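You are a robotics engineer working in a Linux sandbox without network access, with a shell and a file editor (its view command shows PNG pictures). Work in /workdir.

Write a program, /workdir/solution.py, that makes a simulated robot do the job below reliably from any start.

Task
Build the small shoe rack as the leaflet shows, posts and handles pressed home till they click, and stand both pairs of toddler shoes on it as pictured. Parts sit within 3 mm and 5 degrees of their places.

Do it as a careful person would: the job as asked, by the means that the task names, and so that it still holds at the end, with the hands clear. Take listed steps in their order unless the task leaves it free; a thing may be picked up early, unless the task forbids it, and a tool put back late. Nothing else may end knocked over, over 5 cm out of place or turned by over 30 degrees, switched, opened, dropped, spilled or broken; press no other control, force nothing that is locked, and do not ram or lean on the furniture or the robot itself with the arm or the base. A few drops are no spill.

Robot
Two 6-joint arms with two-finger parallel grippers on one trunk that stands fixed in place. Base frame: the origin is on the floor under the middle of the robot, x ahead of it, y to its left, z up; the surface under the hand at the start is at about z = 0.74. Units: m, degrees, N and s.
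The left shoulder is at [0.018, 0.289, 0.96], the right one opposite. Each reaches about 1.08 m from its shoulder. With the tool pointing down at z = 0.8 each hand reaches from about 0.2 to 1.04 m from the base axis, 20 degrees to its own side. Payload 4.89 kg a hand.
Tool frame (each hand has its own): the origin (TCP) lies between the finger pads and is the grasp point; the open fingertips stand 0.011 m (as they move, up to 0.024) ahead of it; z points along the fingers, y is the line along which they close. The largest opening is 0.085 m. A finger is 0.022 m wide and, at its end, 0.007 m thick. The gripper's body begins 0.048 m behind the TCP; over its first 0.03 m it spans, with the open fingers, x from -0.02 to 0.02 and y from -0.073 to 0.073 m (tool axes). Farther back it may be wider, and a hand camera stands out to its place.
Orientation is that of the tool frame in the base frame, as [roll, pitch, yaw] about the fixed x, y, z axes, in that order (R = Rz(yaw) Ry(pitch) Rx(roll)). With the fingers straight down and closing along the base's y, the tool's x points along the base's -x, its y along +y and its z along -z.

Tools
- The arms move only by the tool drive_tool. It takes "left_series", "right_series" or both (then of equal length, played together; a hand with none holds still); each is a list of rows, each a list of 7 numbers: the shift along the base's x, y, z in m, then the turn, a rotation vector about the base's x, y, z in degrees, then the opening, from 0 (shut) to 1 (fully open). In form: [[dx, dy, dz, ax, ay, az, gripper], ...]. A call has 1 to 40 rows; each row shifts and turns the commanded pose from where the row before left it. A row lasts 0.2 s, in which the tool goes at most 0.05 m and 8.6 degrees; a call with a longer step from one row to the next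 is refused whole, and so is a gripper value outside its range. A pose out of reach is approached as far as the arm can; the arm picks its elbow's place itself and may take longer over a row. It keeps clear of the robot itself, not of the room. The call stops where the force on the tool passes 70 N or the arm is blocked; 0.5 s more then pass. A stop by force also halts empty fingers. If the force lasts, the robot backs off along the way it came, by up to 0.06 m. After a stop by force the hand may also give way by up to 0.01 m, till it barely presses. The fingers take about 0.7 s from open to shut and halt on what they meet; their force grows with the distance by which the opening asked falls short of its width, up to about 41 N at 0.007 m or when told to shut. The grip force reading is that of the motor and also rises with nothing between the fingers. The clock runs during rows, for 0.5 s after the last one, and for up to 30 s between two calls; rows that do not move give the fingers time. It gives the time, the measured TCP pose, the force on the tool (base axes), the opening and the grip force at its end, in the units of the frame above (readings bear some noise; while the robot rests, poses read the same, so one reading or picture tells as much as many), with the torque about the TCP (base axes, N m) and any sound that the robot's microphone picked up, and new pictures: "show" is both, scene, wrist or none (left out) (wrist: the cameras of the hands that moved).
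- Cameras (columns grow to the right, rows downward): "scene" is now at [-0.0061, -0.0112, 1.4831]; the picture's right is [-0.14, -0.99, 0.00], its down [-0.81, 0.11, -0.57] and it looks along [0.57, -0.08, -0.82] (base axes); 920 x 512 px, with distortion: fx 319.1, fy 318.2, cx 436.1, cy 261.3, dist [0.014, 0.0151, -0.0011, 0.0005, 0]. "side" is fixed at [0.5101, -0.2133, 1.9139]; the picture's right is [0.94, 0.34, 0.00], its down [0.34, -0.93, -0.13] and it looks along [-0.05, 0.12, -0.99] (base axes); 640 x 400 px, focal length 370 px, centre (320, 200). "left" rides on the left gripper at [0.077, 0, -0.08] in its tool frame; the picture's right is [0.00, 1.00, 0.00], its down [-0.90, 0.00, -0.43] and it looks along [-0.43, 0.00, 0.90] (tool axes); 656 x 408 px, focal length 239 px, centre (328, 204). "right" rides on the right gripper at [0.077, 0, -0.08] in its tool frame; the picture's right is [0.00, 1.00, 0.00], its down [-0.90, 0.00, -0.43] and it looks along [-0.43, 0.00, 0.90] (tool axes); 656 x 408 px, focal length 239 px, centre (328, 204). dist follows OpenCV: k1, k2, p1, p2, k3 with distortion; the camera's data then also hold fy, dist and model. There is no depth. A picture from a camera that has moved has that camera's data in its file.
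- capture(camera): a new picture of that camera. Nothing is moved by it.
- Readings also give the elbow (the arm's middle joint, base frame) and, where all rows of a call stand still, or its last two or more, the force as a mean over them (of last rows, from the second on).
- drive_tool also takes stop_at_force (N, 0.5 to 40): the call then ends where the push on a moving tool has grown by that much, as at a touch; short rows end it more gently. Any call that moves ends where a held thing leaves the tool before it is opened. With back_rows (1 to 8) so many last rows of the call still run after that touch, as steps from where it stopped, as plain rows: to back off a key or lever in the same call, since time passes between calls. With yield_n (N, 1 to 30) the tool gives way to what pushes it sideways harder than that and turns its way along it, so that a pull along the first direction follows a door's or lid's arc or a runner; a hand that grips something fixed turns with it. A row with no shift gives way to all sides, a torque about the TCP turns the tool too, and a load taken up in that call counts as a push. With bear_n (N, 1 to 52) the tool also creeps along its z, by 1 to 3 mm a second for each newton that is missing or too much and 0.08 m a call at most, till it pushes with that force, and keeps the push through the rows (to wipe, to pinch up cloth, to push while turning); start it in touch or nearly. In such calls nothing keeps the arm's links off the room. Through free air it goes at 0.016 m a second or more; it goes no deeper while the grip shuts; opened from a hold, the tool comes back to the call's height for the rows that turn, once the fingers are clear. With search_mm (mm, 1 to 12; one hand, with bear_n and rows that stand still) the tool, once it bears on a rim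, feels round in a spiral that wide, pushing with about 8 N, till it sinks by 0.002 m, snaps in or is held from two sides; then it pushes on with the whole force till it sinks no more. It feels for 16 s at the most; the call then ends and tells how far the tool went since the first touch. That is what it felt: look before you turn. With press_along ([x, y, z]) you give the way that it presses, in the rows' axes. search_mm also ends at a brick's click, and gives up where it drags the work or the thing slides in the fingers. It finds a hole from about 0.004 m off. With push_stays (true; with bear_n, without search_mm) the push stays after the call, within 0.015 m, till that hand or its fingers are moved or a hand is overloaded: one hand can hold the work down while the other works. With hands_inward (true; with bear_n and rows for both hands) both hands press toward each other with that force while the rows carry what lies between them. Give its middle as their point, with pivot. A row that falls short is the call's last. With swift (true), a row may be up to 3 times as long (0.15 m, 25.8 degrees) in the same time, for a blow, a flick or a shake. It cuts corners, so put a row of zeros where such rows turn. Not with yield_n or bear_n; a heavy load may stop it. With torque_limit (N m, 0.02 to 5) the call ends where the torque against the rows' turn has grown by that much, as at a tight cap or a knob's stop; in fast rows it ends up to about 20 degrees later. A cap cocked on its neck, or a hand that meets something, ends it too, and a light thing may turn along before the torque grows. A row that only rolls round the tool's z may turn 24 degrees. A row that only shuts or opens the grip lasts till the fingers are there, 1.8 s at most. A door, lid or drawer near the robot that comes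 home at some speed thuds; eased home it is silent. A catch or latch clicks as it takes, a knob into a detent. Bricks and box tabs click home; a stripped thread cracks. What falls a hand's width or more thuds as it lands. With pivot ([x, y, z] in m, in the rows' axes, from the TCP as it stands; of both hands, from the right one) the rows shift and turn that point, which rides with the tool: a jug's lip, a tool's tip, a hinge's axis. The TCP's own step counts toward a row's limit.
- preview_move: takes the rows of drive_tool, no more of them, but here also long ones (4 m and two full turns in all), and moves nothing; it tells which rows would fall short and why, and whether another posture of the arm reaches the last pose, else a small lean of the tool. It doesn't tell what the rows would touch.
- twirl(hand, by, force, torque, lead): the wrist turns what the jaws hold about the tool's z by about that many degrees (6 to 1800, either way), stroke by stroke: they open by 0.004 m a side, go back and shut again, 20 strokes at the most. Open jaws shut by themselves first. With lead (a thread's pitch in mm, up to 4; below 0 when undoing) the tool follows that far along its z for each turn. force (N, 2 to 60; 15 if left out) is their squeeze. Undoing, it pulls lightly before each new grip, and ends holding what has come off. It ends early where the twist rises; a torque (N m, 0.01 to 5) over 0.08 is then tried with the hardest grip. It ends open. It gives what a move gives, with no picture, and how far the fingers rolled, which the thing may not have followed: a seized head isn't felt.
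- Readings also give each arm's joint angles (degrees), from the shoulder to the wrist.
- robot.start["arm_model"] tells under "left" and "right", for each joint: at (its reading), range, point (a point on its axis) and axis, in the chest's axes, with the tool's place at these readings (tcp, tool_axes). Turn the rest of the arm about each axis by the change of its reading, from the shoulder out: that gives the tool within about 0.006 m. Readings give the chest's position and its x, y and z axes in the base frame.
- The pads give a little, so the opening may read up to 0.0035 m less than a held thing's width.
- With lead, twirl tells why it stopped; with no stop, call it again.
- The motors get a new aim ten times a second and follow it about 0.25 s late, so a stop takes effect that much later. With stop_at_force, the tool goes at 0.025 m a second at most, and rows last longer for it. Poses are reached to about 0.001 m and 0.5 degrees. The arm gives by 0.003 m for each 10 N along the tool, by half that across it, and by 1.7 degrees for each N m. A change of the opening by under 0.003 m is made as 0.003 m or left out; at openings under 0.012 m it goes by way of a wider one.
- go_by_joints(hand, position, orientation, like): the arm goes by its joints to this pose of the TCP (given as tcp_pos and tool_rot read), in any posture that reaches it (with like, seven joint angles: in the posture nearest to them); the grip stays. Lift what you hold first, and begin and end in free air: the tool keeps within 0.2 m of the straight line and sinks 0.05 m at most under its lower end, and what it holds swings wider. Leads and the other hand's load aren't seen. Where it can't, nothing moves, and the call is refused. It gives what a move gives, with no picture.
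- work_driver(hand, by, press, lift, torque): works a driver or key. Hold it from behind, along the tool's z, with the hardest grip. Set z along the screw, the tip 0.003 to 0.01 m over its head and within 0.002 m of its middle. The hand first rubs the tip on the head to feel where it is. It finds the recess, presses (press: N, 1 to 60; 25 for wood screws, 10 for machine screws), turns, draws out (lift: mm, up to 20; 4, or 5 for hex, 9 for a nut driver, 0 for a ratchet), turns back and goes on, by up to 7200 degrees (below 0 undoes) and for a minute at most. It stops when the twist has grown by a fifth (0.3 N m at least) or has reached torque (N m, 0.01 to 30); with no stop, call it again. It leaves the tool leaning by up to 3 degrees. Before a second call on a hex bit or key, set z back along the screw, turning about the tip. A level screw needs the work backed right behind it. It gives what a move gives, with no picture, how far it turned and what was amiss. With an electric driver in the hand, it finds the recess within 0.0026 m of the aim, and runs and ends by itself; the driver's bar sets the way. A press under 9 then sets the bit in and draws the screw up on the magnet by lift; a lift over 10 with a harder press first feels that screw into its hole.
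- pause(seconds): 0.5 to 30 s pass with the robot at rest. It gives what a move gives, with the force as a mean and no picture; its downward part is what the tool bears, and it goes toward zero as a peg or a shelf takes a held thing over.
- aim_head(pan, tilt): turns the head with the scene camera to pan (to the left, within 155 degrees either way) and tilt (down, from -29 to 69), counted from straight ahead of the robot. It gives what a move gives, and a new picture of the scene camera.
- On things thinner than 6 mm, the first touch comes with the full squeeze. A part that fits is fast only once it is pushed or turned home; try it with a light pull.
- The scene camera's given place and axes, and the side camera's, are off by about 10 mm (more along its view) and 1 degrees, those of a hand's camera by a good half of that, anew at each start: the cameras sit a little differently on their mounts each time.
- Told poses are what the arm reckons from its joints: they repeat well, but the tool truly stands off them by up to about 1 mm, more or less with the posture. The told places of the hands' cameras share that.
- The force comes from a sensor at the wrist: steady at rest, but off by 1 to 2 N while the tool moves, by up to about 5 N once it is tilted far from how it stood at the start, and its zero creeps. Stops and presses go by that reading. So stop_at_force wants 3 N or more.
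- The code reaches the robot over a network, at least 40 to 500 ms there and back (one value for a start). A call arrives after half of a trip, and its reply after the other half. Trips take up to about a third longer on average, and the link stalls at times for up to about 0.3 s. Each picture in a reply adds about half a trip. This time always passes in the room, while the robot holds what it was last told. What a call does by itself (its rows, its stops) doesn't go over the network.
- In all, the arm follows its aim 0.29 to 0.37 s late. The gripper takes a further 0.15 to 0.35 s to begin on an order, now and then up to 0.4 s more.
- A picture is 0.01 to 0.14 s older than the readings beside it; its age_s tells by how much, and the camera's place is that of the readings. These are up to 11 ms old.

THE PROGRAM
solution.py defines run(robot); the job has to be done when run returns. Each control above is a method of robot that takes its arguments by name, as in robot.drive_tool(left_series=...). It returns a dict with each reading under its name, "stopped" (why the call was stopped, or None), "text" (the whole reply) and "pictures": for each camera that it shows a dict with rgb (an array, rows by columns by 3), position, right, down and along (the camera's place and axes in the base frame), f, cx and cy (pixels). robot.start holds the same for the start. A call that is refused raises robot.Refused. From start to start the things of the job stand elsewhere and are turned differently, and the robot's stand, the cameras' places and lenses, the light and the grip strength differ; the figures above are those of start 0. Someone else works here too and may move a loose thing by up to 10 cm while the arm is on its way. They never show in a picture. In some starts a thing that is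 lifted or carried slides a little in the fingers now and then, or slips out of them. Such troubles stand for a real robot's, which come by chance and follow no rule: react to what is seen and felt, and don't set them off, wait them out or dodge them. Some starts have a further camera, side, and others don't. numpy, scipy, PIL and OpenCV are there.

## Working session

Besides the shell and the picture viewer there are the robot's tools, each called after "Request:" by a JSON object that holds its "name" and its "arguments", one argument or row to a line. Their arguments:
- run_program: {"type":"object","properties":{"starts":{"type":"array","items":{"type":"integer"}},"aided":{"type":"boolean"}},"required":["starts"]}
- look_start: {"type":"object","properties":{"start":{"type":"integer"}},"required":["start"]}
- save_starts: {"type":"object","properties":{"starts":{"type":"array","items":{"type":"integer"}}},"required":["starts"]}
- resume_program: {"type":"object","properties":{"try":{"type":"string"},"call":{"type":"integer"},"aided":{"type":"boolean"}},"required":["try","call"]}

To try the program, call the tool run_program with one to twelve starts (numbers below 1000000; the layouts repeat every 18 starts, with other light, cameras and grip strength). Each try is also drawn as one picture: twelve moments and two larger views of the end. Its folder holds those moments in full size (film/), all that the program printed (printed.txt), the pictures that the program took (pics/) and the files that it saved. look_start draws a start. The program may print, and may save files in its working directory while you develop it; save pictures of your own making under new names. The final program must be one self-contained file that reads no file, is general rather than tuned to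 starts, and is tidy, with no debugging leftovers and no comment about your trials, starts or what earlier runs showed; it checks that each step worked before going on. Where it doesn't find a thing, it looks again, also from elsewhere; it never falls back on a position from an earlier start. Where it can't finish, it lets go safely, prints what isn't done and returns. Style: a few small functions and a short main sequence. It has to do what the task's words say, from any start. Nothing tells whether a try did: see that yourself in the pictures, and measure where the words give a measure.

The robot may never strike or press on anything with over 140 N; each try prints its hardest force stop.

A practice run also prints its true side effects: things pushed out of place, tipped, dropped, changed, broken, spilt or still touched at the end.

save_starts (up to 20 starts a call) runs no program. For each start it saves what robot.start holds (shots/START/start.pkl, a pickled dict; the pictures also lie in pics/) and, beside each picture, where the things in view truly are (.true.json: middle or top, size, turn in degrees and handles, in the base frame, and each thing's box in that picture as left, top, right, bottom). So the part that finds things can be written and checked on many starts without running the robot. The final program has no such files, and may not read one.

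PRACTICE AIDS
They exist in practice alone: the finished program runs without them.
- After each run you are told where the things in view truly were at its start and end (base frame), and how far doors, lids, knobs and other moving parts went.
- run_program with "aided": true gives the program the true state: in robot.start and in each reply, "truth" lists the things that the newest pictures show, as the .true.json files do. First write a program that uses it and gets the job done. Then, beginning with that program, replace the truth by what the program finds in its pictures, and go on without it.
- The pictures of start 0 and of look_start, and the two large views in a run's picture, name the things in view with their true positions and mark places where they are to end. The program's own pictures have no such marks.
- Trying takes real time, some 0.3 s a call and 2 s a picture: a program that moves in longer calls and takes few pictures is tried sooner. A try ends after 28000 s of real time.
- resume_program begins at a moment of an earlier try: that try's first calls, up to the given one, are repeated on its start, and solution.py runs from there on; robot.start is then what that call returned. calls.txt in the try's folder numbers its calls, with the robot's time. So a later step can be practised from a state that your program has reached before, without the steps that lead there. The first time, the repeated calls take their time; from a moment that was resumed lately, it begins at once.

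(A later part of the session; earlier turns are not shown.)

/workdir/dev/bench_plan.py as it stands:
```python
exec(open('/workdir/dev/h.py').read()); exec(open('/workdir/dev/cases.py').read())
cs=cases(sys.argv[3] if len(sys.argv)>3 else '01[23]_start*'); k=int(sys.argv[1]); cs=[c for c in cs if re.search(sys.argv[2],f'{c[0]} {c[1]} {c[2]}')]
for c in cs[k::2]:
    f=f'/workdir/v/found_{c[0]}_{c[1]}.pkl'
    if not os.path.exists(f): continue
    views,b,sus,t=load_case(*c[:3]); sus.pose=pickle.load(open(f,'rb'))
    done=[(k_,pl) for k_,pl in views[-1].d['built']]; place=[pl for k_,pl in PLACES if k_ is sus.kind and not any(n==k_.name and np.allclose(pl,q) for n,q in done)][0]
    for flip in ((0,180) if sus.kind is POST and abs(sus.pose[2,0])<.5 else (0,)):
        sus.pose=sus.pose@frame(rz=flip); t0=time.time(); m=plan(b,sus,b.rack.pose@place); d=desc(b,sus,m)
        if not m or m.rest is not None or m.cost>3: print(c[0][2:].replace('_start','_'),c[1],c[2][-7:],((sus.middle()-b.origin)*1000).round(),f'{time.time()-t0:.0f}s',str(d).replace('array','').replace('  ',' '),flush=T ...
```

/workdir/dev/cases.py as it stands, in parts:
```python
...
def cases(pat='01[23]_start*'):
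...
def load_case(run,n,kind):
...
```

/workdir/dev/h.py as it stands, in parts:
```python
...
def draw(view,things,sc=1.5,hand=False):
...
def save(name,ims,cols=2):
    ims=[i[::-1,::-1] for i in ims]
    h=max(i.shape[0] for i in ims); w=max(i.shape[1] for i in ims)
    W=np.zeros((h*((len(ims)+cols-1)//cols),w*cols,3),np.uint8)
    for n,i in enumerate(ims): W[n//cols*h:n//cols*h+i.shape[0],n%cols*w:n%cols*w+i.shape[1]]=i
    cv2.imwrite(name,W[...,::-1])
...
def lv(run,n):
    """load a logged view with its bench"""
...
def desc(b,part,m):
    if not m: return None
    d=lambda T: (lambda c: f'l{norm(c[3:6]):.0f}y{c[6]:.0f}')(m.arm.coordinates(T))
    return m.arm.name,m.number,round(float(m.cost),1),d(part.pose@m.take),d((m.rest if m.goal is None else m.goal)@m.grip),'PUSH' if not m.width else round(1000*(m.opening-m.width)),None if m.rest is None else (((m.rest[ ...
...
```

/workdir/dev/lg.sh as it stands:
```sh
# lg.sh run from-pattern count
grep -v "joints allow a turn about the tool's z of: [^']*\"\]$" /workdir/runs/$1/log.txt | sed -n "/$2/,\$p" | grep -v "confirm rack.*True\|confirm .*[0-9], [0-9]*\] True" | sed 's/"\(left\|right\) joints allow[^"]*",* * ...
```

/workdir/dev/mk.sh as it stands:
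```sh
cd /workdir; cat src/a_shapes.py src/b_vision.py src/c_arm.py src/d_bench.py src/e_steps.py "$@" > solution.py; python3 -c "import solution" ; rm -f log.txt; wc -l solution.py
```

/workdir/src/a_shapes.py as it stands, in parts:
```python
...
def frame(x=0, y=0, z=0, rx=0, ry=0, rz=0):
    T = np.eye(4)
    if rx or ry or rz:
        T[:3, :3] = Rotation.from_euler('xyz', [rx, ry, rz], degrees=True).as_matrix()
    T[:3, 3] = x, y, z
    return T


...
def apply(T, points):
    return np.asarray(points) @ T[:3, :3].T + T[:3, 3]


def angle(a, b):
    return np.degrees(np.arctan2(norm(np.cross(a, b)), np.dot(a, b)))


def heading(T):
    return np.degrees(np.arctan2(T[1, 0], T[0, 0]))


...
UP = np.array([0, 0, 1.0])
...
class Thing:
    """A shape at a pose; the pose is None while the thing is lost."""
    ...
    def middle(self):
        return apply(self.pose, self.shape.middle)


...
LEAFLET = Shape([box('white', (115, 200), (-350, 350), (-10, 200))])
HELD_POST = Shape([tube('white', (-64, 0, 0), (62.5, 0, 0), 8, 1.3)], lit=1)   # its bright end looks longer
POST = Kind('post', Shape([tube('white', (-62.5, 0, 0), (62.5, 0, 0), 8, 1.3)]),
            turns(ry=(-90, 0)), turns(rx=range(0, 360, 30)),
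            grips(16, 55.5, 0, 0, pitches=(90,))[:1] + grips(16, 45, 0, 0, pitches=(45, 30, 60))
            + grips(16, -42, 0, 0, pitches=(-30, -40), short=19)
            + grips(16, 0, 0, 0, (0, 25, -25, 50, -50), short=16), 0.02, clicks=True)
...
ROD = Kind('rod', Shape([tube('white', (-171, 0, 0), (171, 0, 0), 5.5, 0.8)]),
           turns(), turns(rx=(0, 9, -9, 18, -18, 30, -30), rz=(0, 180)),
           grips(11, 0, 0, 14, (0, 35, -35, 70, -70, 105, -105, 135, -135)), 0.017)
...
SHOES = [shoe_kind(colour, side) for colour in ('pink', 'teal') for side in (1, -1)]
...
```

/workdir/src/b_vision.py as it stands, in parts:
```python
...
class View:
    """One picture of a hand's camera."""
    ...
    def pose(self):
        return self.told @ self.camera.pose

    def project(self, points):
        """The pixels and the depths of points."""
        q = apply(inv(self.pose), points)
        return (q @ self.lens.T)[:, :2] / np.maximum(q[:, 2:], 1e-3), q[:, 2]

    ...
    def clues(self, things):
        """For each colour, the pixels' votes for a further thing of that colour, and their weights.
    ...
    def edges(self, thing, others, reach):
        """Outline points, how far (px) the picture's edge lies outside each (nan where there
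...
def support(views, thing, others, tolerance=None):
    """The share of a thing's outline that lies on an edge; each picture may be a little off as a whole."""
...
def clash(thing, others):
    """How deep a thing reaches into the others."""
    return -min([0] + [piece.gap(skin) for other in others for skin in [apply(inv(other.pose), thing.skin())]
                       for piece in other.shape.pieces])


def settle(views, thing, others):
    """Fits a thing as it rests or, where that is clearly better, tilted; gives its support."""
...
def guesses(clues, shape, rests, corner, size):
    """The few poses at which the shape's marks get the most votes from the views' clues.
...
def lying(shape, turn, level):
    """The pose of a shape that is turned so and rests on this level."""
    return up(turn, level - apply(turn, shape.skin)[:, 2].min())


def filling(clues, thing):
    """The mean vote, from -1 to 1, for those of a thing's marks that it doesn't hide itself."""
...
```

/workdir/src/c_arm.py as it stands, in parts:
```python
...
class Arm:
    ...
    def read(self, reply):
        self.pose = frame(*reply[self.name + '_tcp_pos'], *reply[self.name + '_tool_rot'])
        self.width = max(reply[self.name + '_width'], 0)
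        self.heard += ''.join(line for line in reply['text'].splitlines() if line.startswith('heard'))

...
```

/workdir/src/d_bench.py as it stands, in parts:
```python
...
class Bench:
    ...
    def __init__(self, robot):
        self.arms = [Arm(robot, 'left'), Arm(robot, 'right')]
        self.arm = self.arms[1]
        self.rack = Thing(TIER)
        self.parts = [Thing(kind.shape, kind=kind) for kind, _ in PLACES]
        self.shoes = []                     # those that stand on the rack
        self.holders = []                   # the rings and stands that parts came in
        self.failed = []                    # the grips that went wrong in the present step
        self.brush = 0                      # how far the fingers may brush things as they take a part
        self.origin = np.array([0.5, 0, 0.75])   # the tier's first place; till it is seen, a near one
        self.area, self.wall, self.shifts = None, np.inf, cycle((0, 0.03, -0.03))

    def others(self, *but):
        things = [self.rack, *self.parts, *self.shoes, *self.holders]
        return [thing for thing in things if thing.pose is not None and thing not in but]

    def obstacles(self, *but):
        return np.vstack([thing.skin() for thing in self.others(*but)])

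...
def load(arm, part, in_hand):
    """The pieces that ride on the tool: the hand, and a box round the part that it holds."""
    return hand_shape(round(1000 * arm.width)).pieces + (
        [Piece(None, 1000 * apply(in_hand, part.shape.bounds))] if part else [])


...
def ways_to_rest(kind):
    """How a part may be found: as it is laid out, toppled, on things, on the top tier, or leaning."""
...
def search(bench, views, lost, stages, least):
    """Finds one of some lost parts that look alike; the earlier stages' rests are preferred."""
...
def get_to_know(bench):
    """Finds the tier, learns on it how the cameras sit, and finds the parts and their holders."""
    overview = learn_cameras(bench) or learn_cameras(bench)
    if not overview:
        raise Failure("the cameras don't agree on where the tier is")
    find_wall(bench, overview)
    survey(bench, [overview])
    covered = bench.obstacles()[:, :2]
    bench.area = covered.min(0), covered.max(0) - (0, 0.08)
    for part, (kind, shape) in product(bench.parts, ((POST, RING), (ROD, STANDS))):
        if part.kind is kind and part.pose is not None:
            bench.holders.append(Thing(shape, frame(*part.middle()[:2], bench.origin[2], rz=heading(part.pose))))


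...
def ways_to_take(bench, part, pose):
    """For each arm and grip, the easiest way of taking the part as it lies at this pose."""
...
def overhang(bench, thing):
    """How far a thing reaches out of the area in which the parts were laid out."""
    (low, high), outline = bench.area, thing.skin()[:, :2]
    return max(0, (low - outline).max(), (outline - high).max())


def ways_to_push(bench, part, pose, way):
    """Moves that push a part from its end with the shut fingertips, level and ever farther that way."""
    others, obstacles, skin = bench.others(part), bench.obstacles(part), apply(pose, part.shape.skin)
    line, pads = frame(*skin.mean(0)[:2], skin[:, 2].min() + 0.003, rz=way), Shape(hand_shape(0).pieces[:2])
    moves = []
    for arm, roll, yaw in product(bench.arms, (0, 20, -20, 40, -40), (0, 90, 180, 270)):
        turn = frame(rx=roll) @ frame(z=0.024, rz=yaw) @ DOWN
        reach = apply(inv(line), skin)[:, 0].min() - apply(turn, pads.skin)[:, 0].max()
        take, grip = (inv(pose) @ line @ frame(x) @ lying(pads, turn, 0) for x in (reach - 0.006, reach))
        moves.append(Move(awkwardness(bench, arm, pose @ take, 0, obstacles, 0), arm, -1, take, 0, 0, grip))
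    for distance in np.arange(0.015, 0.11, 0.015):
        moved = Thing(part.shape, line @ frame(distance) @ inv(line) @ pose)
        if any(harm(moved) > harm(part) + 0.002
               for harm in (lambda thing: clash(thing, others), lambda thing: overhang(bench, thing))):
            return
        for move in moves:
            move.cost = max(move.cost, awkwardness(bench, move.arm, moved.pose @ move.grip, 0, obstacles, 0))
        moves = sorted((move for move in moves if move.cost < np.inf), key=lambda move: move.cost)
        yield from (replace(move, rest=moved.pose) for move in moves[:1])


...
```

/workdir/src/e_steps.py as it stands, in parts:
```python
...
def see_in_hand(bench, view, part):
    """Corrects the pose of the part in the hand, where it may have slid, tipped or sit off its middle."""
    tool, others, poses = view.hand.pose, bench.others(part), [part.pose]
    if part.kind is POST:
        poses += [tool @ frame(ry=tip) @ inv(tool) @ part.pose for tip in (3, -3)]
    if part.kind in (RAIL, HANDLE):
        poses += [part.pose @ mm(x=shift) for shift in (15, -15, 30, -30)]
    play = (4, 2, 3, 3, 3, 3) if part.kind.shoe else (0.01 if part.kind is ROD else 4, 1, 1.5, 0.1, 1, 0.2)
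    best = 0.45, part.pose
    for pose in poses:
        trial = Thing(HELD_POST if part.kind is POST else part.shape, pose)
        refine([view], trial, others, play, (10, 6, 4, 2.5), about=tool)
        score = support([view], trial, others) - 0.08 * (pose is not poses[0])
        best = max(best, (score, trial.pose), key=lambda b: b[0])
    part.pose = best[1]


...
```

```bash
cd /workdir; python3 - <<'E'
p='src/e_steps.py'; s=open(p).read()
s=s.replace("""    play = (4, 2, 3, 3, 3, 3) if part.kind.shoe else (0.01 if part.kind is ROD else 4, 1, 1.5, 0.1, 1, 0.2)
    best = 0.45, part.pose
""","""    play = (4, 2, 3, 3, 3, 3) if part.kind.shoe else (0.01 if part.kind is ROD else 4, 1, 2, 0.1, 1, 0.2)
    best, about = (0.45, part.pose), frame(*(tool - part.pose)[:3, 3]) @ part.pose
""").replace("(10, 6, 4, 2.5), about=tool)","(10, 6, 4, 2.5), about)")
open(p,'w').write(s)
E
cat > /tmp/t1.py <<'E'
exec(open('/workdir/dev/h.py').read())
rows=pickle.load(open('/tmp/ih.pkl','rb')); X=[]; ims=[]
for run,n,old,gap,first,lean in rows:
    v,b=lv(run,n)
    p=min([p for p in b.parts if p.kind is POST and p.pose is not None],key=lambda p:norm(p.middle()-v.hand.pose[:3,3]))
    a=p.pose; see_in_hand(b,v,p); end=(apply(inv(a)@p.pose,(-.0625,0,0))-(-.0625,0,0))*1000
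    if first and lean[:3]=='l0y' and norm(end[1:])<2: X.append(end)
    else: print(run[1:],n,'F' if first else '-',lean[:3],'old',old[0],'gap',round(gap),end.round(1),round(angle(a[:3,0],p.pose[:3,0]),1),f'{support([v],Thing(HELD_POST,p.pose),b.others(p)):.2f}')
    if (run,n) in (('012_start15',21),('012_start3',53),('015_start39',33),('015_start37',59)):
        im=draw(v,[Thing(HELD_POST,p.pose)],3); c=(v.project(p.middle()[None])[0][0]*3).astype(int); im=np.pad(im,((300,300),(300,300),(0,0))); ims.append(im[c[1]+130:c[1]+630,c[0]+150:c[0]+450])
print(len(X),np.mean(X,0),np.std(X,0)); save('/workdir/v/a.png',ims,4)
E
OMP_NUM_THREADS=1 python3 /tmp/t1.py; sh dev/lg.sh 015_start39 "inhand 33" 12
```

```text
12_start15 21 F l0y old -1.5 gap 22 [ 0.3 -0.1 -5.8] 2.9 0.67
12_start3 53 F l0y old 1.1 gap 22 [-0.4 -0.4 -4.9] 2.7 0.68
12_start3 54 - l0y old 0.0 gap 21 [ 0.5 -0.2 -6.3] 3.0 0.58
12_start3 55 - l0y old -4.1 gap 19 [-0.1 -0.2 -5.5] 2.8 0.58
13_start20 37 F l60 old 3.8 gap 0 [ 3.7 -0.2 -2.1] 0.2 0.84
13_start24 42 F l60 old 1.5 gap 0 [1.7 0.5 1.2] 0.2 0.65
13_start29 35 F l60 old 1.0 gap 21 [2.7 0.  0. ] 0.1 0.56
13_start30 69 F l60 old 0.3 gap 20 [ 4.8 -0.2  0.2] 0.1 0.71
13_start30 86 F l60 old 0.0 gap 19 [ 0. -0. -0.] 0.0 0.38
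13_start30 87 - l60 old 0.0 gap 12 [0. 0. 0.] 0.0 0.27
13_start30 97 F l45 old 1.6 gap -1 [ 0.7 -0.1 -1.1] 0.1 0.58
15_start37 25 - l0y old -0.8 gap 21 [-1.3 -0.4  9.1] 3.7 0.86
15_start37 26 - l0y old 0.0 gap 23 [-1.8 -0.3  9.9] 3.9 0.74
15_start37 35 F l45 old 0.0 gap 20 [ 1.4  0.  -6.4] 2.9 0.70
15_start37 36 - l45 old 1.9 gap 14 [ 2.4  0.2 -7.1] 2.8 0.76
15_start37 37 - l45 old 1.2 gap 11 [ 1.8 -0.1 -7.8] 3.4 0.71
15_start37 46 F l60 old 1.0 gap 18 [ 0.9  0.1 -0.9] 0.2 0.74
15_start37 58 F l0y old 0.0 gap 30 [ 0.2 -0.1  7.3] 3.2 0.65
15_start37 59 - l0y old 1.7 gap 19 [-0.1 -0.9  0.2] 0.1 0.46
15_start37 72 F l60 old 0.6 gap 0 [ 3.9 -0.6  1. ] 0.1 0.57
15_start39 33 F l0y old 4.7 gap 12 [-1.6  0.7  3.4] 0.8 0.84
15_start39 34 - l0y old 0.0 gap 26 [ 0.8  0.2 -1.3] 0.3 0.83
15_start42 25 - l0y old 0.0 gap 21 [-1.3  0.6  9.3] 3.7 0.87
15_start42 26 - l0y old 0.0 gap 23 [-1.6  0.4 10.1] 3.9 0.87
15_start42 49 F l60 old 2.0 gap -1 [ 1.9 -0.5 -1.5] 0.3 0.82
15_start42 68 F l60 old -0.5 gap 0 [ 1.4  0.6 -3.1] 0.6 0.64
142 [0.49 0.08 0.1 ] [0.27 0.32 0.44]
[91 t227] inhand 33 [4.7 0.6 0.7] [-0. 0. -0.] 0.80 
[92 t229] lower 4 gap 12.0 [-0.3, 0.6, 0.5]
[93 t231] lower 15 gap 12.0 [0.4, 0.4, 0.0]
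[94 t233] lower 20 gap 11.6 [-0.9, 0.2, 0.3]
[95 t238] ! ['the right tool went since the first touch: [-0.0016, -0.0002, -0.0049]', 'stopped in row 3 (right hand): it sank and bear
[95 t238] seat False [0.0, 0.5, 2.1]
[98 t241] inhand 34 [0. 0.2 0.2] [-0. -0.1 0. ] 0.79 
[99 t243] lower 4 gap 26.0 [0.8, -0.3, -0.1]
[100 t246] lower 15 gap 8.4 [-0.7, 0.7, 0.5]
[101 t248] lower 20 gap 7.7 [-1.0, 0.3, -0.9]
[102 t255] ! ['the right tool went since the first touch: [-0.0041, 0.0001, -0.0045]', 'heard: snap', 'stopped in row 3 (right hand): i
[102 t255] seat True heard: snap [-2.8, -0.9, 0.9]
```

View /workdir/v/a.png

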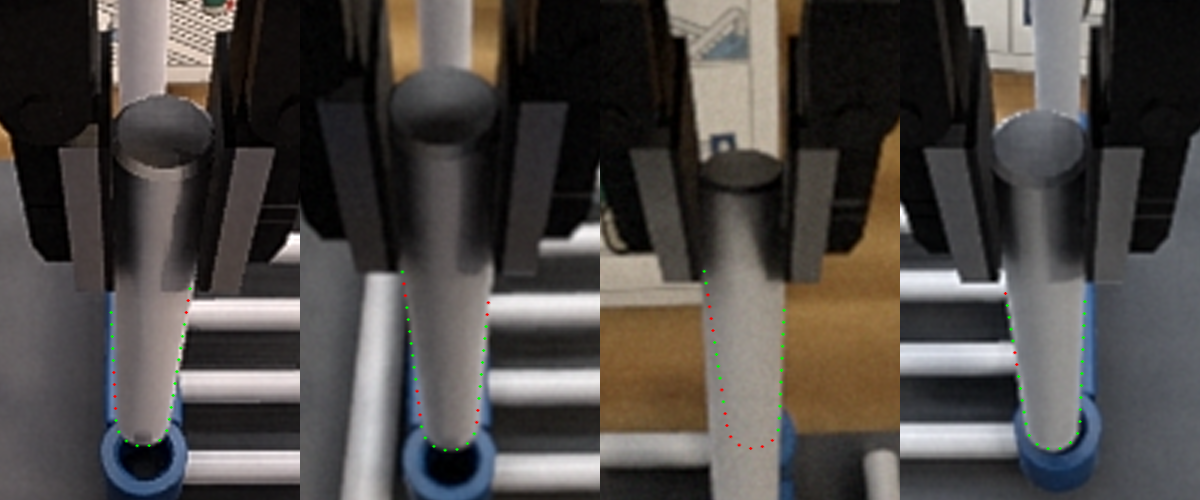

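```bash
cd /workdir; sed -i 's/for tip in (3, -3)\]/for tip in (3, -3, 7, -7, 12, -12)]/' src/e_steps.py; OMP_NUM_THREADS=1 python3 /tmp/t1.py | awk '/ F /||/^1[0-9]+ /||/37 59/' & cat > /tmp/t2.py <<'E'
exec(open('/workdir/dev/h.py').read()); import re
S={}
for d in sorted(glob.glob('/workdir/runs/015_start*')):
    L=open(d+'/log.txt').read().splitlines(); kind=None
    for i,l in enumerate(L):
        m=re.search(r'MOVE (.*?) (left|right) \d',l)
        if m: kind=m.group(1)
        m=re.search(r'inhand (\d+) \[(.*?)\] \[(.*?)\] (\S+)',l)
        if m and kind!='post':
            v,b=lv(os.path.basename(d),int(m[1])); p=min([p for p in b.parts if p.kind.name==kind and p.pose is not None],key=lambda p:norm(p.middle()-v.hand.pose[:3,3]))
            a=p.middle(); A=p.pose; see_in_hand(b,v,p); new=(p.middle()-a)@v.hand.pose[:3,:3]*1000; old=np.array(m[2].split(),float)
            S.setdefault(kind[-4:],[]).append(np.r_[new-old,support([v],p,b.others(p))-float(m[4])])
            if norm(new-old)>1.5: print(d[-2:],m[1],kind,old,new)
for k,x in S.items(): print(k,len(x),np.mean(x,0),np.std(x,0))
E
OMP_NUM_THREADS=1 python3 /tmp/t2.py > /tmp/t2.txt; wait; cat /tmp/t2.txt
```

```text
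12_start15 21 F l0y old -1.5 gap 22 [ 0.3 -0.1 -5.8] 2.9 0.67
12_start3 53 F l0y old 1.1 gap 22 [-0.4 -0.4 -4.9] 2.7 0.68
13_start20 37 F l60 old 3.8 gap 0 [ 3.7 -0.2 -2.1] 0.2 0.84
13_start24 42 F l60 old 1.5 gap 0 [1.7 0.5 1.2] 0.2 0.65
13_start29 35 F l60 old 1.0 gap 21 [2.7 0.  0. ] 0.1 0.56
13_start30 69 F l60 old 0.3 gap 20 [ 4.8 -0.2  0.2] 0.1 0.71
13_start30 86 F l60 old 0.0 gap 19 [ 0. -0. -0.] 0.0 0.38
13_start30 97 F l45 old 1.6 gap -1 [ 0.7 -0.1 -1.1] 0.1 0.58
15_start37 35 F l45 old 0.0 gap 20 [ 1.4  0.  -6.4] 2.9 0.70
15_start37 46 F l60 old 1.0 gap 18 [ 0.9  0.1 -0.9] 0.2 0.74
15_start37 58 F l0y old 0.0 gap 30 [ 1.4 -0.8 25.5] 12.2 0.89
15_start37 59 - l0y old 1.7 gap 19 [ 2.9 -0.2 26.1] 12.3 0.65
15_start37 72 F l60 old 0.6 gap 0 [ 3.9 -0.6  1. ] 0.1 0.57
15_start39 33 F l0y old 4.7 gap 12 [-1.6  0.7  3.4] 0.8 0.84
15_start42 49 F l60 old 2.0 gap -1 [ 1.9 -0.5 -1.5] 0.3 0.82
15_start42 68 F l60 old -0.5 gap 0 [ 1.4  0.6 -3.1] 0.6 0.64
142 [0.49 0.08 0.1 ] [0.27 0.32 0.44]
rail 24 [-0.01  0.01  0.05  0.  ] [0.04 0.02 0.06 0.01]
rod 60 [-0.01 -0.   -0.12  0.  ] [0.03 0.03 0.18 0.01]
ndle 25 [ 0.01 -0.01 -0.02 -0.  ] [0.08 0.03 0.11 0.01]
shoe 59 [-0.    0.    0.01 -0.  ] [0.03 0.03 0.05 0.01]
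```

```bash
cd /workdir; (OMP_NUM_THREADS=1 timeout 560 python3 dev/bench_plan.py 0 . > /tmp/p0.txt 2>&1 &  OMP_NUM_THREADS=1 timeout 560 python3 dev/bench_plan.py 1 . > /tmp/p1.txt 2>&1; wait); sort /tmp/p0.txt /tmp/p1.txt; grep -h "MOVE.*via\|MOVE.*PUSH" runs/015_start*/log.txt | sed 's/array//g; s/  */ /g' | cut -c1-130
```

```text
3_20 34 post [-37. 225.   8.] 1s ('left', 4, 5.4, 'l30y15', 'l60y60', 20, None)
3_20 34 post [-37. 225.   8.] 9s ('left', 19, 0.7, 'l0y15', 'l0y-45', 20, (([-48., 399.,  8.]), -45, 0))
3_21 39 nd rail [-196.  196.   13.] 6s ('left', 21, 3.7, 'l0y-24', 'l66y45', 18, (([-198., 162.,  0.]), -135, 24))
3_22 23 post [  7. 190.   8.] 17s None
3_22 23 post [  7. 190.   8.] 18s None
3_24 160 al shoe [-236.    0.   21.] 7s ('right', 10, 7.7, 'l11y52', 'l65y-0', 22, (([-195., -122.,  -2.]), 0, 25))
3_24 26 post [-79. 102.  23.] 22s ('left', 17, 1.3, 'l17y-108', 'l0y0', 8, (([-80., 358.,  8.]), 0, 0))
3_24 26 post [-79. 102.  23.] 2s ('left', 5, 5.1, 'l43y71', 'l30y-0', 20, None)
3_27 79 handle [  -2. -243.   16.] 2s ('right', 25, 3.1, 'l2y-1', 'l62y45', 15, (([ -88., -368.,  0.]), 45, 20))
3_28 136 al shoe [93. 33. 60.] 4s None
3_28 98 handle [-193. -210.   10.] 4s ('right', 27, 5.6, 'l7y6', 'l75y-90', 15, (([-270., -276.,  0.]), 90, 20))
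3_29 175 al shoe [ -29. -115.  176.] 6s ('right', 13, 5.9, 'l10y145', 'l65y45', 22, (([-213., -144.,  -2.]), -135, 25))
3_29 32 post [-133.  -73.    8.] 0s ('right', 3, 6.6, 'l30y-27', 'l60y-0', 8, None)
3_29 32 post [-133.  -73.    8.] 4s ('left', 20, 2.2, 'l0y-27', 'l0y90', 8, (([-107., -12.,  8.]), -90, 0))
3_30 34 post [-131.   92.    8.] 13s ('left', 13, -0.2, 'l0y12', 'l0y-0', 20, (([-109., 358.,  8.]), 0, 0))
3_30 34 post [-131.   92.    8.] 16s ('left', 16, 0.5, 'l0y12', 'l0y-0', 20, (([-49., 358.,  8.]), 180, 0))
3_30 80 post [-105. -156.   14.] 6s ('left', 14, 1.2, 'l4y-48', 'l0y-0', 20, (([-49., 358.,  8.]), 180, 0))
3_30 80 post [-105. -156.   14.] 7s ('left', 15, 2.0, 'l4y-48', 'l0y-0', 20, (([-109., 358.,  8.]), 0, 0))
3_31 40 post [ -17. -231.   22.] 11s ('right', 17, 1.2, 'l11y-53', 'l0y90', 20, (([-103., -14.,  8.]), 90, 0))
3_31 40 post [ -17. -231.   22.] 12s ('right', 14, 1.6, 'l11y-53', 'l0y-90', 20, (([-103., -14.,  8.]), 90, 0))
[100 t240] MOVE end rail right -1.5 [-186.3 180.6 22.8] l0y0 l0y-0 ('via', ([-185. , 110.6, 0. ]))
[95 t257] MOVE end rail left -1.4 [-181.7 186.5 22.7] l0y-1 l0y-0 ('via', ([-189.9, 112.2, 0. ]))
[176 t475] MOVE handle right 4.3 [-164.2 -203.3 9.8] l7y-1 l75y45 ('via', ([ -92. , -364.5, 0. ]))
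[201 t540] MOVE handle right 3.0 [-183.9 -136.6 9.8] l7y-9 l75y45 ('via', ([-212. , -164.5, 0. ]))
[171 t584] MOVE post right 6.4 [ 54.5 -167.2 74.5] l60y-2 l30y90 ('via', ([-98.8, -72.3, 8. ]))
[230 t760] MOVE post right 0.1 [ 12.5 -166.5 39.2] l3y-2 l0y90 ('via', ([-113.8, 27.7, 8. ]))
[252 t574] MOVE handle right 2.9 [-217.3 -198.7 9.8] l7y2 l75y45 ('via', ([-214.9, -166.7, 0. ]))
[188 t427] MOVE handle right 3.6 [-175.3 -87.7 9.8] l7y-17 l75y0 ('via', ([-178.6, -112. , 0. ]))
[106 t294] MOVE post left 0.4 [-94.7 -34.9 27. ] l7y1 l0y-0 ('via', ([-92.7, 358. , 8. ]))
[174 t481] MOVE post left 5.9 [ -62.5 -164.4 74.4] l60y1 l30y-0 ('via', ([-137.7, 358. , 8. ]))
[211 t566] MOVE post right 6.2 [ -62.5 -165. 74.5] l60y-0 l30y-90 ('via', ([-102.2, -12.5, 8. ]))
[191 t453] MOVE handle right 3.0 [-220. -87.8 9.8] l7y-2 l75y45 ('via', ([-236.2, -141.9, 0. ]))
```

```bash
cd /workdir; cat > /tmp/t1.py <<'E'
exec(open('/workdir/dev/h.py').read()); exec(open('/workdir/dev/cases.py').read())
for d in sorted(glob.glob('/workdir/runs/015_start*')):
    v,b=lv(os.path.basename(d),16); b.holders=[]; c=b.obstacles()[:,:2]-b.origin[:2]
    print(d[-2:],(np.array(b.area)-b.origin[:2]).T.ravel()*1000//1,np.percentile(c,(1,99),axis=0).T.ravel()*1000//1,np.percentile(c,(3,97),axis=0).T.ravel()*1000//1)
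views,b,sus,t=load_case('013_start22',23,'post'); sus.pose=pickle.load(open(f'/workdir/v/found_013_start22_23.pkl','rb'))
print((np.array(b.area)-b.origin[:2])*1000,overhang(b,sus),clash(sus,b.others(sus)))
for turn in (0,180):
    for m in ways_to_push(b,sus,sus.pose,heading(sus.pose)+turn): print(desc(b,sus,m),len(ways_to_take(b,sus,m.rest)))
E
OMP_NUM_THREADS=1 python3 /tmp/t1.py
```

```text
32 [-266.   83. -427.  440.] [-258.   67. -419.  504.] [-249.   59. -380.  483.]
33 [-304.   85. -428.  445.] [-293.   67. -420.  507.] [-272.   59. -380.  486.]
34 [-276.   86. -428.  409.] [-258.   67. -420.  477.] [-246.   59. -380.  459.]
35 [-279.   91. -426.  452.] [-274.   82. -418.  517.] [-265.   73. -377.  495.]
36 [-299.   80. -426.  418.] [-288.   71. -419.  484.] [-266.   63. -377.  470.]
37 [-317.   77. -385.  447.] [-307.   64. -378.  517.] [-286.   55. -339.  507.]
38 [-261.   81. -426.  455.] [-254.   65. -419.  525.] [-245.   59. -379.  497.]
39 [-260.   74. -430.  430.] [-277.   67. -419.  499.] [-265.   61. -381.  489.]
40 [-298.   82. -425.  402.] [-272.   74. -418.  467.] [-246.   65. -379.  455.]
41 [-260.   74. -430.  430.] [-272.  102. -419.  477.] [-253.   79. -377.  457.]
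42 [-261.  110. -426.  444.] [-254.   99. -418.  508.] [-244.   77. -379.  487.]
43 [-294.  112. -428.  383.] [-263.   93. -420.  452.] [-249.   75. -380.  438.]
[[-296.81 -425.11]
 [  83.94  403.14]] 0 0
('left', -1, 0.5, 'l0y2', 'l0y2', 'PUSH', (array([ -8., 190.,   8.]), -178, False)) 0
('left', -1, 0.5, 'l0y2', 'l0y2', 'PUSH', (array([-23., 189.,   8.]), -178, False)) 0
('left', -1, 1.3, 'l20y2', 'l20y2', 'PUSH', (array([ 22., 191.,   8.]), -178, False)) 0
```

```bash
cd /workdir; python3 - <<'E'
p='src/d_bench.py'; s=open(p).read()
s=s.replace("""    covered = bench.obstacles()[:, :2]
    bench.area = covered.min(0), covered.max(0) - (0, 0.08)
""","""    low, high = np.percentile(bench.obstacles()[:, :2], (3, 99), axis=0)
    bench.area = low, high - (0, 0.08)
""")
s=s.replace("""    others, obstacles, skin = bench.others(part), bench.obstacles(part), apply(pose, part.shape.skin)
""","""    others = bench.others(*bench.parts if bench.brush else [part])
    obstacles, skin = bench.obstacles(part), apply(pose, part.shape.skin)
""")
s=s.replace("# how far the fingers may brush things as they take a part","# how far things may be brushed aside, where nothing else helps")
open(p,'w').write(s)
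E
OMP_NUM_THREADS=1 python3 dev/bench_plan.py 0 "013_start22"; for s in 39 41; do sh dev/lg.sh 015_start$s "wall" 200 200 | sed '/MOVE/,$d' | grep -v "search.*\[(" | head; done; grep -h "survey" runs/015_start*/log.txt | grep "^\[[345][0-9] "
```

```text
3_22 23 post [  7. 190.   8.] 18s ('left', -1, 0.5, 'l0y2', 'l0y2', 'PUSH', (([-38., 189.,  8.]), -178, False))
3_22 23 post [  7. 190.   8.] 16s ('left', -1, 0.5, 'l0y2', 'l0y2', 'PUSH', (([-38., 189.,  8.]), 2, False))
[3 t5] wall 0.64
[20 t46] calibrated [637.6 -65. 751.9] [([ 7.4, -4.6, -1.2, -0.1, -0.3, 0.3]), ([-2.9, 6.4, -2.8, 0.3, 0.1, 0.1])] 1.0 
[20 t46] wall 0.632
[33 t69] search left teal shoe 1 []
[33 t69] search left teal shoe 5 []
[46 t121] survey 21 lost []
[3 t6] wall 0.636
[20 t49] calibrated [691.4 -9. 751.5] [([ 2.4, -1.7, 1.7, -0.2, -0.7, 0.8]), ([-0.1, 3.4, 8.6, 0.4, -0.3, 0.5])] 1.0 
[20 t49] wall 0.624
[33 t73] search post 1 []
[33 t73] search post 5 []
[46 t125] search post 1 []
[46 t125] survey 21 lost []
[33 t73]   survey 15 lost []
[33 t71]   survey 15 lost []
[33 t79]   survey 15 lost []
[33 t82]   survey 15 lost []
[33 t81]   survey 15 lost []
[33 t87]   survey 15 lost []
[33 t70]   survey 15 lost []
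[46 t121]   survey 21 lost []
[33 t68]   survey 15 lost []
[46 t125]   survey 21 lost []
[33 t74]   survey 15 lost []
[33 t72]   survey 15 lost []
```

```bash
cd /workdir; cat > /tmp/t1.py <<'E'
exec(open('/workdir/dev/h.py').read())
ims=[]
for run,kind in (('015_start41','post'),('015_start39','left teal shoe')):
    _,b=lv(run,22); cams={}
    for n in (15,12):
        v,_=lv(run,n); cams[v.d['hand']]=v.camera
    views=[]
    for n in [1,*range(10,16)]:
        v,_=lv(run,n); v=View({**v.d['pic'],'rgb':v.rgb},cams[v.d['hand']],v.hand); views.append(v)
    b.holders=[]
    _,b16=lv(run,16); lost=[q for p,q in zip(b16.parts,b.parts) if p.pose is None]
    for p in lost:
        o=b.others(p); cl={v:v.clues(o+[Thing(LEAFLET,frame(*b.origin))]) for v in views}
        print(run,p.kind.name,(p.middle()-b.origin)*1000,'support',support(views,p,o),'fill',filling(cl,p),[(round(support([v],p,o),2),round(float(filling({v:cl[v]},p)),2)) for v in views])
        g=guesses(cl,p.shape,ways_to_rest(p.kind)[0],b.origin-(0.34,0.6,0),(114,308)); print([((apply(T,p.shape.middle)-p.middle())*1000).round().tolist() for T in g])
        for T in g[:4]: t=Thing(p.shape,T,p.kind); print(round(settle(views,t,o),2),filling(cl,t).round(2),(t.middle()-p.middle())*1000,heading(t.pose),heading(p.pose))
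        for v in sorted(views,key=lambda v:-len(v.edges(p,o,3)[0]))[:3]:
            im=draw(v,[p],2.5); c=(v.project(p.middle()[None])[0][0]*2.5).astype(int); im=np.pad(im,((300,300),(300,300),(0,0))); ims.append(im[c[1]+130:c[1]+470,c[0]+130:c[0]+470])
save('/workdir/v/a.png',ims,3)
E
OMP_NUM_THREADS=1 python3 /tmp/t1.py
```

```text
015_start41 post [-150.81   38.19   62.02] support 0.6386138613861386 fill 0.7032970231749899 [(np.float64(0.59), 0.35), (np.float64(0.86), 0.52), (np.float64(0.87), 0.47), (np.float64(0.63), -0.36), (np.float64(0.65), 0.39), (np.float64(0.14), 0.51), (np.float64(0.15), 0.34)]
[[-1.0, -2.0, 0.0]]
0.65 0.7 [-0.23  0.01  0.48] 142.40773395899294 113.53560284463083
015_start39 right teal shoe [-221.29  278.23   31.78] support 0.8939393939393939 fill 0.47461095022467464 [(np.float64(0.83), 0.21), (np.float64(0.79), 0.36), (np.float64(0.29), -0.3), (np.float64(0.0), -0.3), (np.float64(0.87), 0.24), (np.float64(0.74), -0.4), (np.float64(0.86), 0.14)]
[[-7.0, -10.0, 0.0], [-7.0, -2.0, 0.0], [-27.0, -42.0, 0.0], [-3.0, -10.0, 0.0], [-35.0, -42.0, 0.0]]
0.88 0.48 [-0.23 -0.46  0.38] -173.89586904751636 -173.71506156998979
0.88 0.48 [-0.22 -0.45  0.37] -173.8179387641102 -173.71506156998979
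0.32 0.53 [-20.33 -41.03  -0.05] 116.08487159597982 -173.71506156998979
0.26 -0.38 [-0.38 -3.22  0.2 ] 7.063033867411604 -173.71506156998979
```

View /workdir/v/a.png

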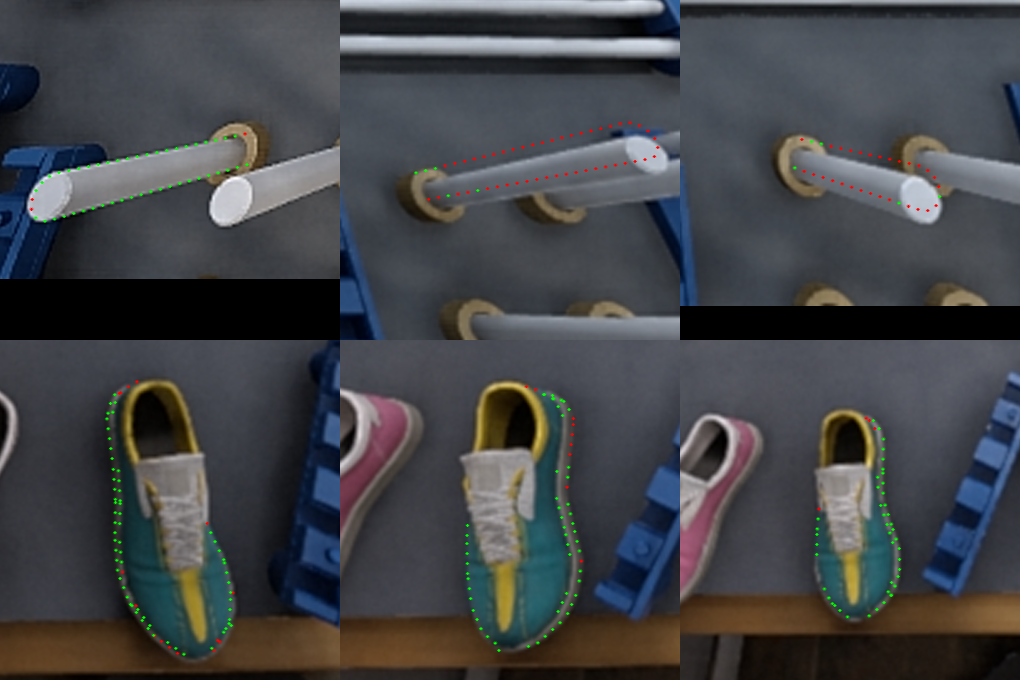

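```bash
cd /workdir; cat > /tmp/t1.py <<'E'
exec(open('/workdir/dev/h.py').read())
run='015_start41'; _,b=lv(run,22); b.holders=[]
views=[lv(run,n)[0] for n in range(10,22)]
for p in [p for p in b.parts if p.kind is POST]:
    o=b.others(p); print((p.middle()-b.origin)*1000,round(angle(p.pose[:3,0],UP),1),[round(float(support([v],p,o)),2) for v in views])
    for h in ('left','right'):
        t=Thing(p.shape,lying(POST.shape,POST.rests[0],0),p.kind); t.pose[:3,3]=p.middle(); vs=[v for v in views if v.d['hand']==h]; s=settle(vs,t,o); print('   ',h,(t.middle()-b.origin)*1000,round(s,2),round(angle(t.pose[:3,0],UP),1))
E
OMP_NUM_THREADS=1 python3 /tmp/t1.py; sh dev/lg.sh 015_start41 "MOVE post" 20 120 | grep "MOVE\|picked\|confirm"
```

```text
[-225.88   40.09   62.5 ] 0.0 [0.82, 0.0, 0.64, 0.7, 0.0, 0.09, 0.76, 0.0, 0.46, 0.81, 0.0, 0.0]
    left [-228.77   41.38   62.5 ] 0.67 0.0
    right [-223.69   39.91   62.5 ] 0.8 0.0
[-226.27  -32.55   62.5 ] 0.0 [0.78, 0.0, 0.79, 0.86, 0.17, 0.17, 0.79, 0.0, 0.1, 0.78, 0.0, 0.84]
    left [-228.21  -31.53   62.5 ] 0.78 0.0
    right [-223.66  -31.94   62.5 ] 0.84 0.0
[-151.79  -36.53   63.9 ] 2.6 [0.59, 0.82, 0.75, 0.47, 0.34, 0.48, 0.52, 0.38, 0.14, 0.54, 0.64, 0.79]
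    left [-157.09  -32.15   63.9 ] 0.81 0.0
    right [-152.14  -34.     63.9 ] 0.9 0.0
[-150.81   38.19   62.02] 0.6 [0.86, 0.87, 0.63, 0.65, 0.14, 0.15, 0.62, 0.38, 0.07, 0.81, 0.78, 0.85]
    left [-156.07   38.53   62.02] 0.84 0.0
    right [-150.86   38.84   62.02] 0.92 0.0
[46 t125] MOVE post left 0.4 [-150.8 38.2 62. ] l1y4 l0y-2 
[49 t155] confirm post [22] True 0.81 
[51 t158] confirm post [23] True 0.87 
[53 t163] picked w16.1 [-0.3 -0.3 -0.1]
[60 t178] MOVE post left 0.0 [-225.9 40.1 62.5] l0y-0 l0y-2 
[62 t183] confirm post [25] True 0.71 
[64 t186] confirm post [26] True 0.85 
[66 t192] picked w16.1 [-0.7 0.3 0.1]
[72 t204] MOVE post right 0.4 [-151.8 -36.5 63.9] l3y-1 l0y-2 
[75 t214] confirm post [28] True 0.81 
[77 t217] confirm post [29] True 0.85 
```

```bash
cd /workdir; cat > /tmp/t1.py <<'E'
exec(open('/workdir/dev/h.py').read())
run='015_start39'; _,b=lv(run,22); _,b16=lv(run,16); b.holders=[]
for bb in (b16,b): print([(p.kind.name,None if p.pose is None else (((p.middle()-b.origin)*1000).round().tolist(),round(heading(p.pose)),round(angle(p.pose[:3,2],UP)))) for p in bb.parts if p.kind.shoe=='teal'])
cams={}
for n in (15,12): v,_=lv(run,n); cams[v.d['hand']]=v.camera
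views=[]
for n in [1,*range(10,16)]:
    v,_=lv(run,n); views.append(View({**v.d['pic'],'rgb':v.rgb},cams[v.d['hand']],v.hand))
p=[p for p in b.parts if p.kind is SHOES[2]][0]; o=b.others(p); cl={v:v.clues(o+[Thing(LEAFLET,frame(*b.origin))]) for v in views}
print('support',support(views,p,o),'fill',filling(cl,p),[(round(float(support([v],p,o)),2),round(float(filling({v:cl[v]},p)),2)) for v in views])
g=guesses(cl,p.shape,ways_to_rest(p.kind)[0],b.origin-(0.34,0.6,0),(114,308))
for T in g[:5]: t=Thing(p.shape,T,p.kind); print(round(settle(views,t,o),2),filling(cl,t).round(2),(t.middle()-p.middle())*1000,heading(t.pose),angle(t.pose[:3,2],UP))
ims=[]
for v in sorted(views,key=lambda v:-len(v.edges(p,o,3)[0]))[:3]:
    im=draw(v,[p],2.5); c=(v.project(p.middle()[None])[0][0]*2.5).astype(int); im=np.pad(im,((300,300),(300,300),(0,0))); ims.append(im[c[1]+130:c[1]+470,c[0]+130:c[0]+470])
save('/workdir/v/a.png',ims,3)
E
OMP_NUM_THREADS=1 python3 /tmp/t1.py
```

```text
[('left teal shoe', ([-36.0, 476.0, 30.0], -20, 11)), ('right teal shoe', None)]
[('left teal shoe', ([-36.0, 476.0, 29.0], -21, 12)), ('right teal shoe', ([-221.0, 278.0, 32.0], -174, 2))]
support 0.8947368421052632 fill 0.5114751920281422 [(0.85, 0.24), (0.4, 0.3), (0.0, -0.3), (0.0, -0.3), (0.72, 0.37), (0.86, 0.2), (0.87, 0.05)]
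0.49 0.3 [-3.76 -3.29  2.93] 151.82706641368432 0.849569043892819
0.83 0.46 [-0.78 -4.19  2.62] -18.72358143131403 2.0782635358438646
0.84 0.47 [-1.31 -3.99  2.4 ] -19.702255185420793 2.3590304017404287
0.5 0.28 [-4.96 -2.67  3.17] 149.8685207813908 2.1227411580675843
0.83 0.48 [-0.66 -3.84  2.69] -18.448354657109814 3.30003757022847
```

View /workdir/v/a.png

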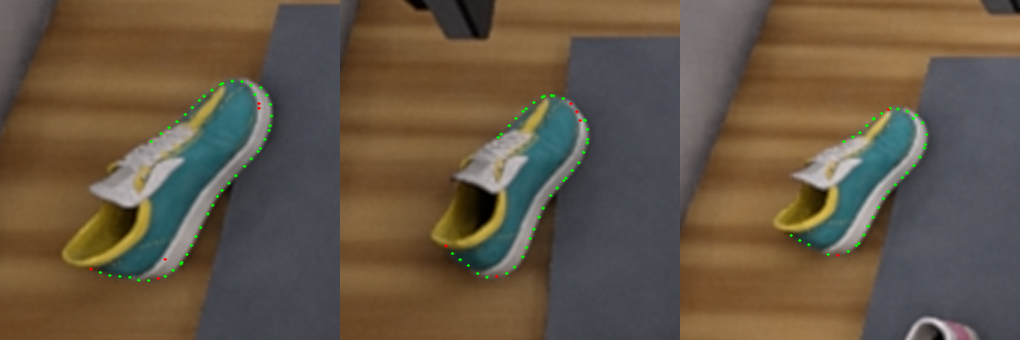

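```bash
cd /workdir && sh dev/mk.sh dev/log.py && wc -l solution.py src/*.py && ls dev && ls -d runs/* 2>/dev/null | tail -5; ls
```

```text
1435 solution.py
  1435 solution.py
   262 src/a_shapes.py
   283 src/b_vision.py
   105 src/c_arm.py
   472 src/d_bench.py
   246 src/e_steps.py
  2803 total
base.py
bench_plan.py
bench_search.py
cases.py
e1.py
e2.py
e3.py
e4.py
e5.py
e6.py
geo.py
h.py
lg.sh
log.py
m1.py
m2.py
m3.py
m4.py
m5.py
m6.py
m7.py
m8.py
m9.py
mk.sh
mock.py
mont.py
motion.py
probe.py
shoe.npy
stress.py
t0.py
t1.py
t10.py
t11.py
t2.py
t3.py
t4.py
t5.py
t6.py
t7.py
t8.py
t9.py
u1.py
runs/015_start42
runs/015_start43
runs/016_start43
runs/017_start43
runs/018_start43
dev
pics
runs
shots
solution.py
src
src_012
src_013
src_015
start0
v
```

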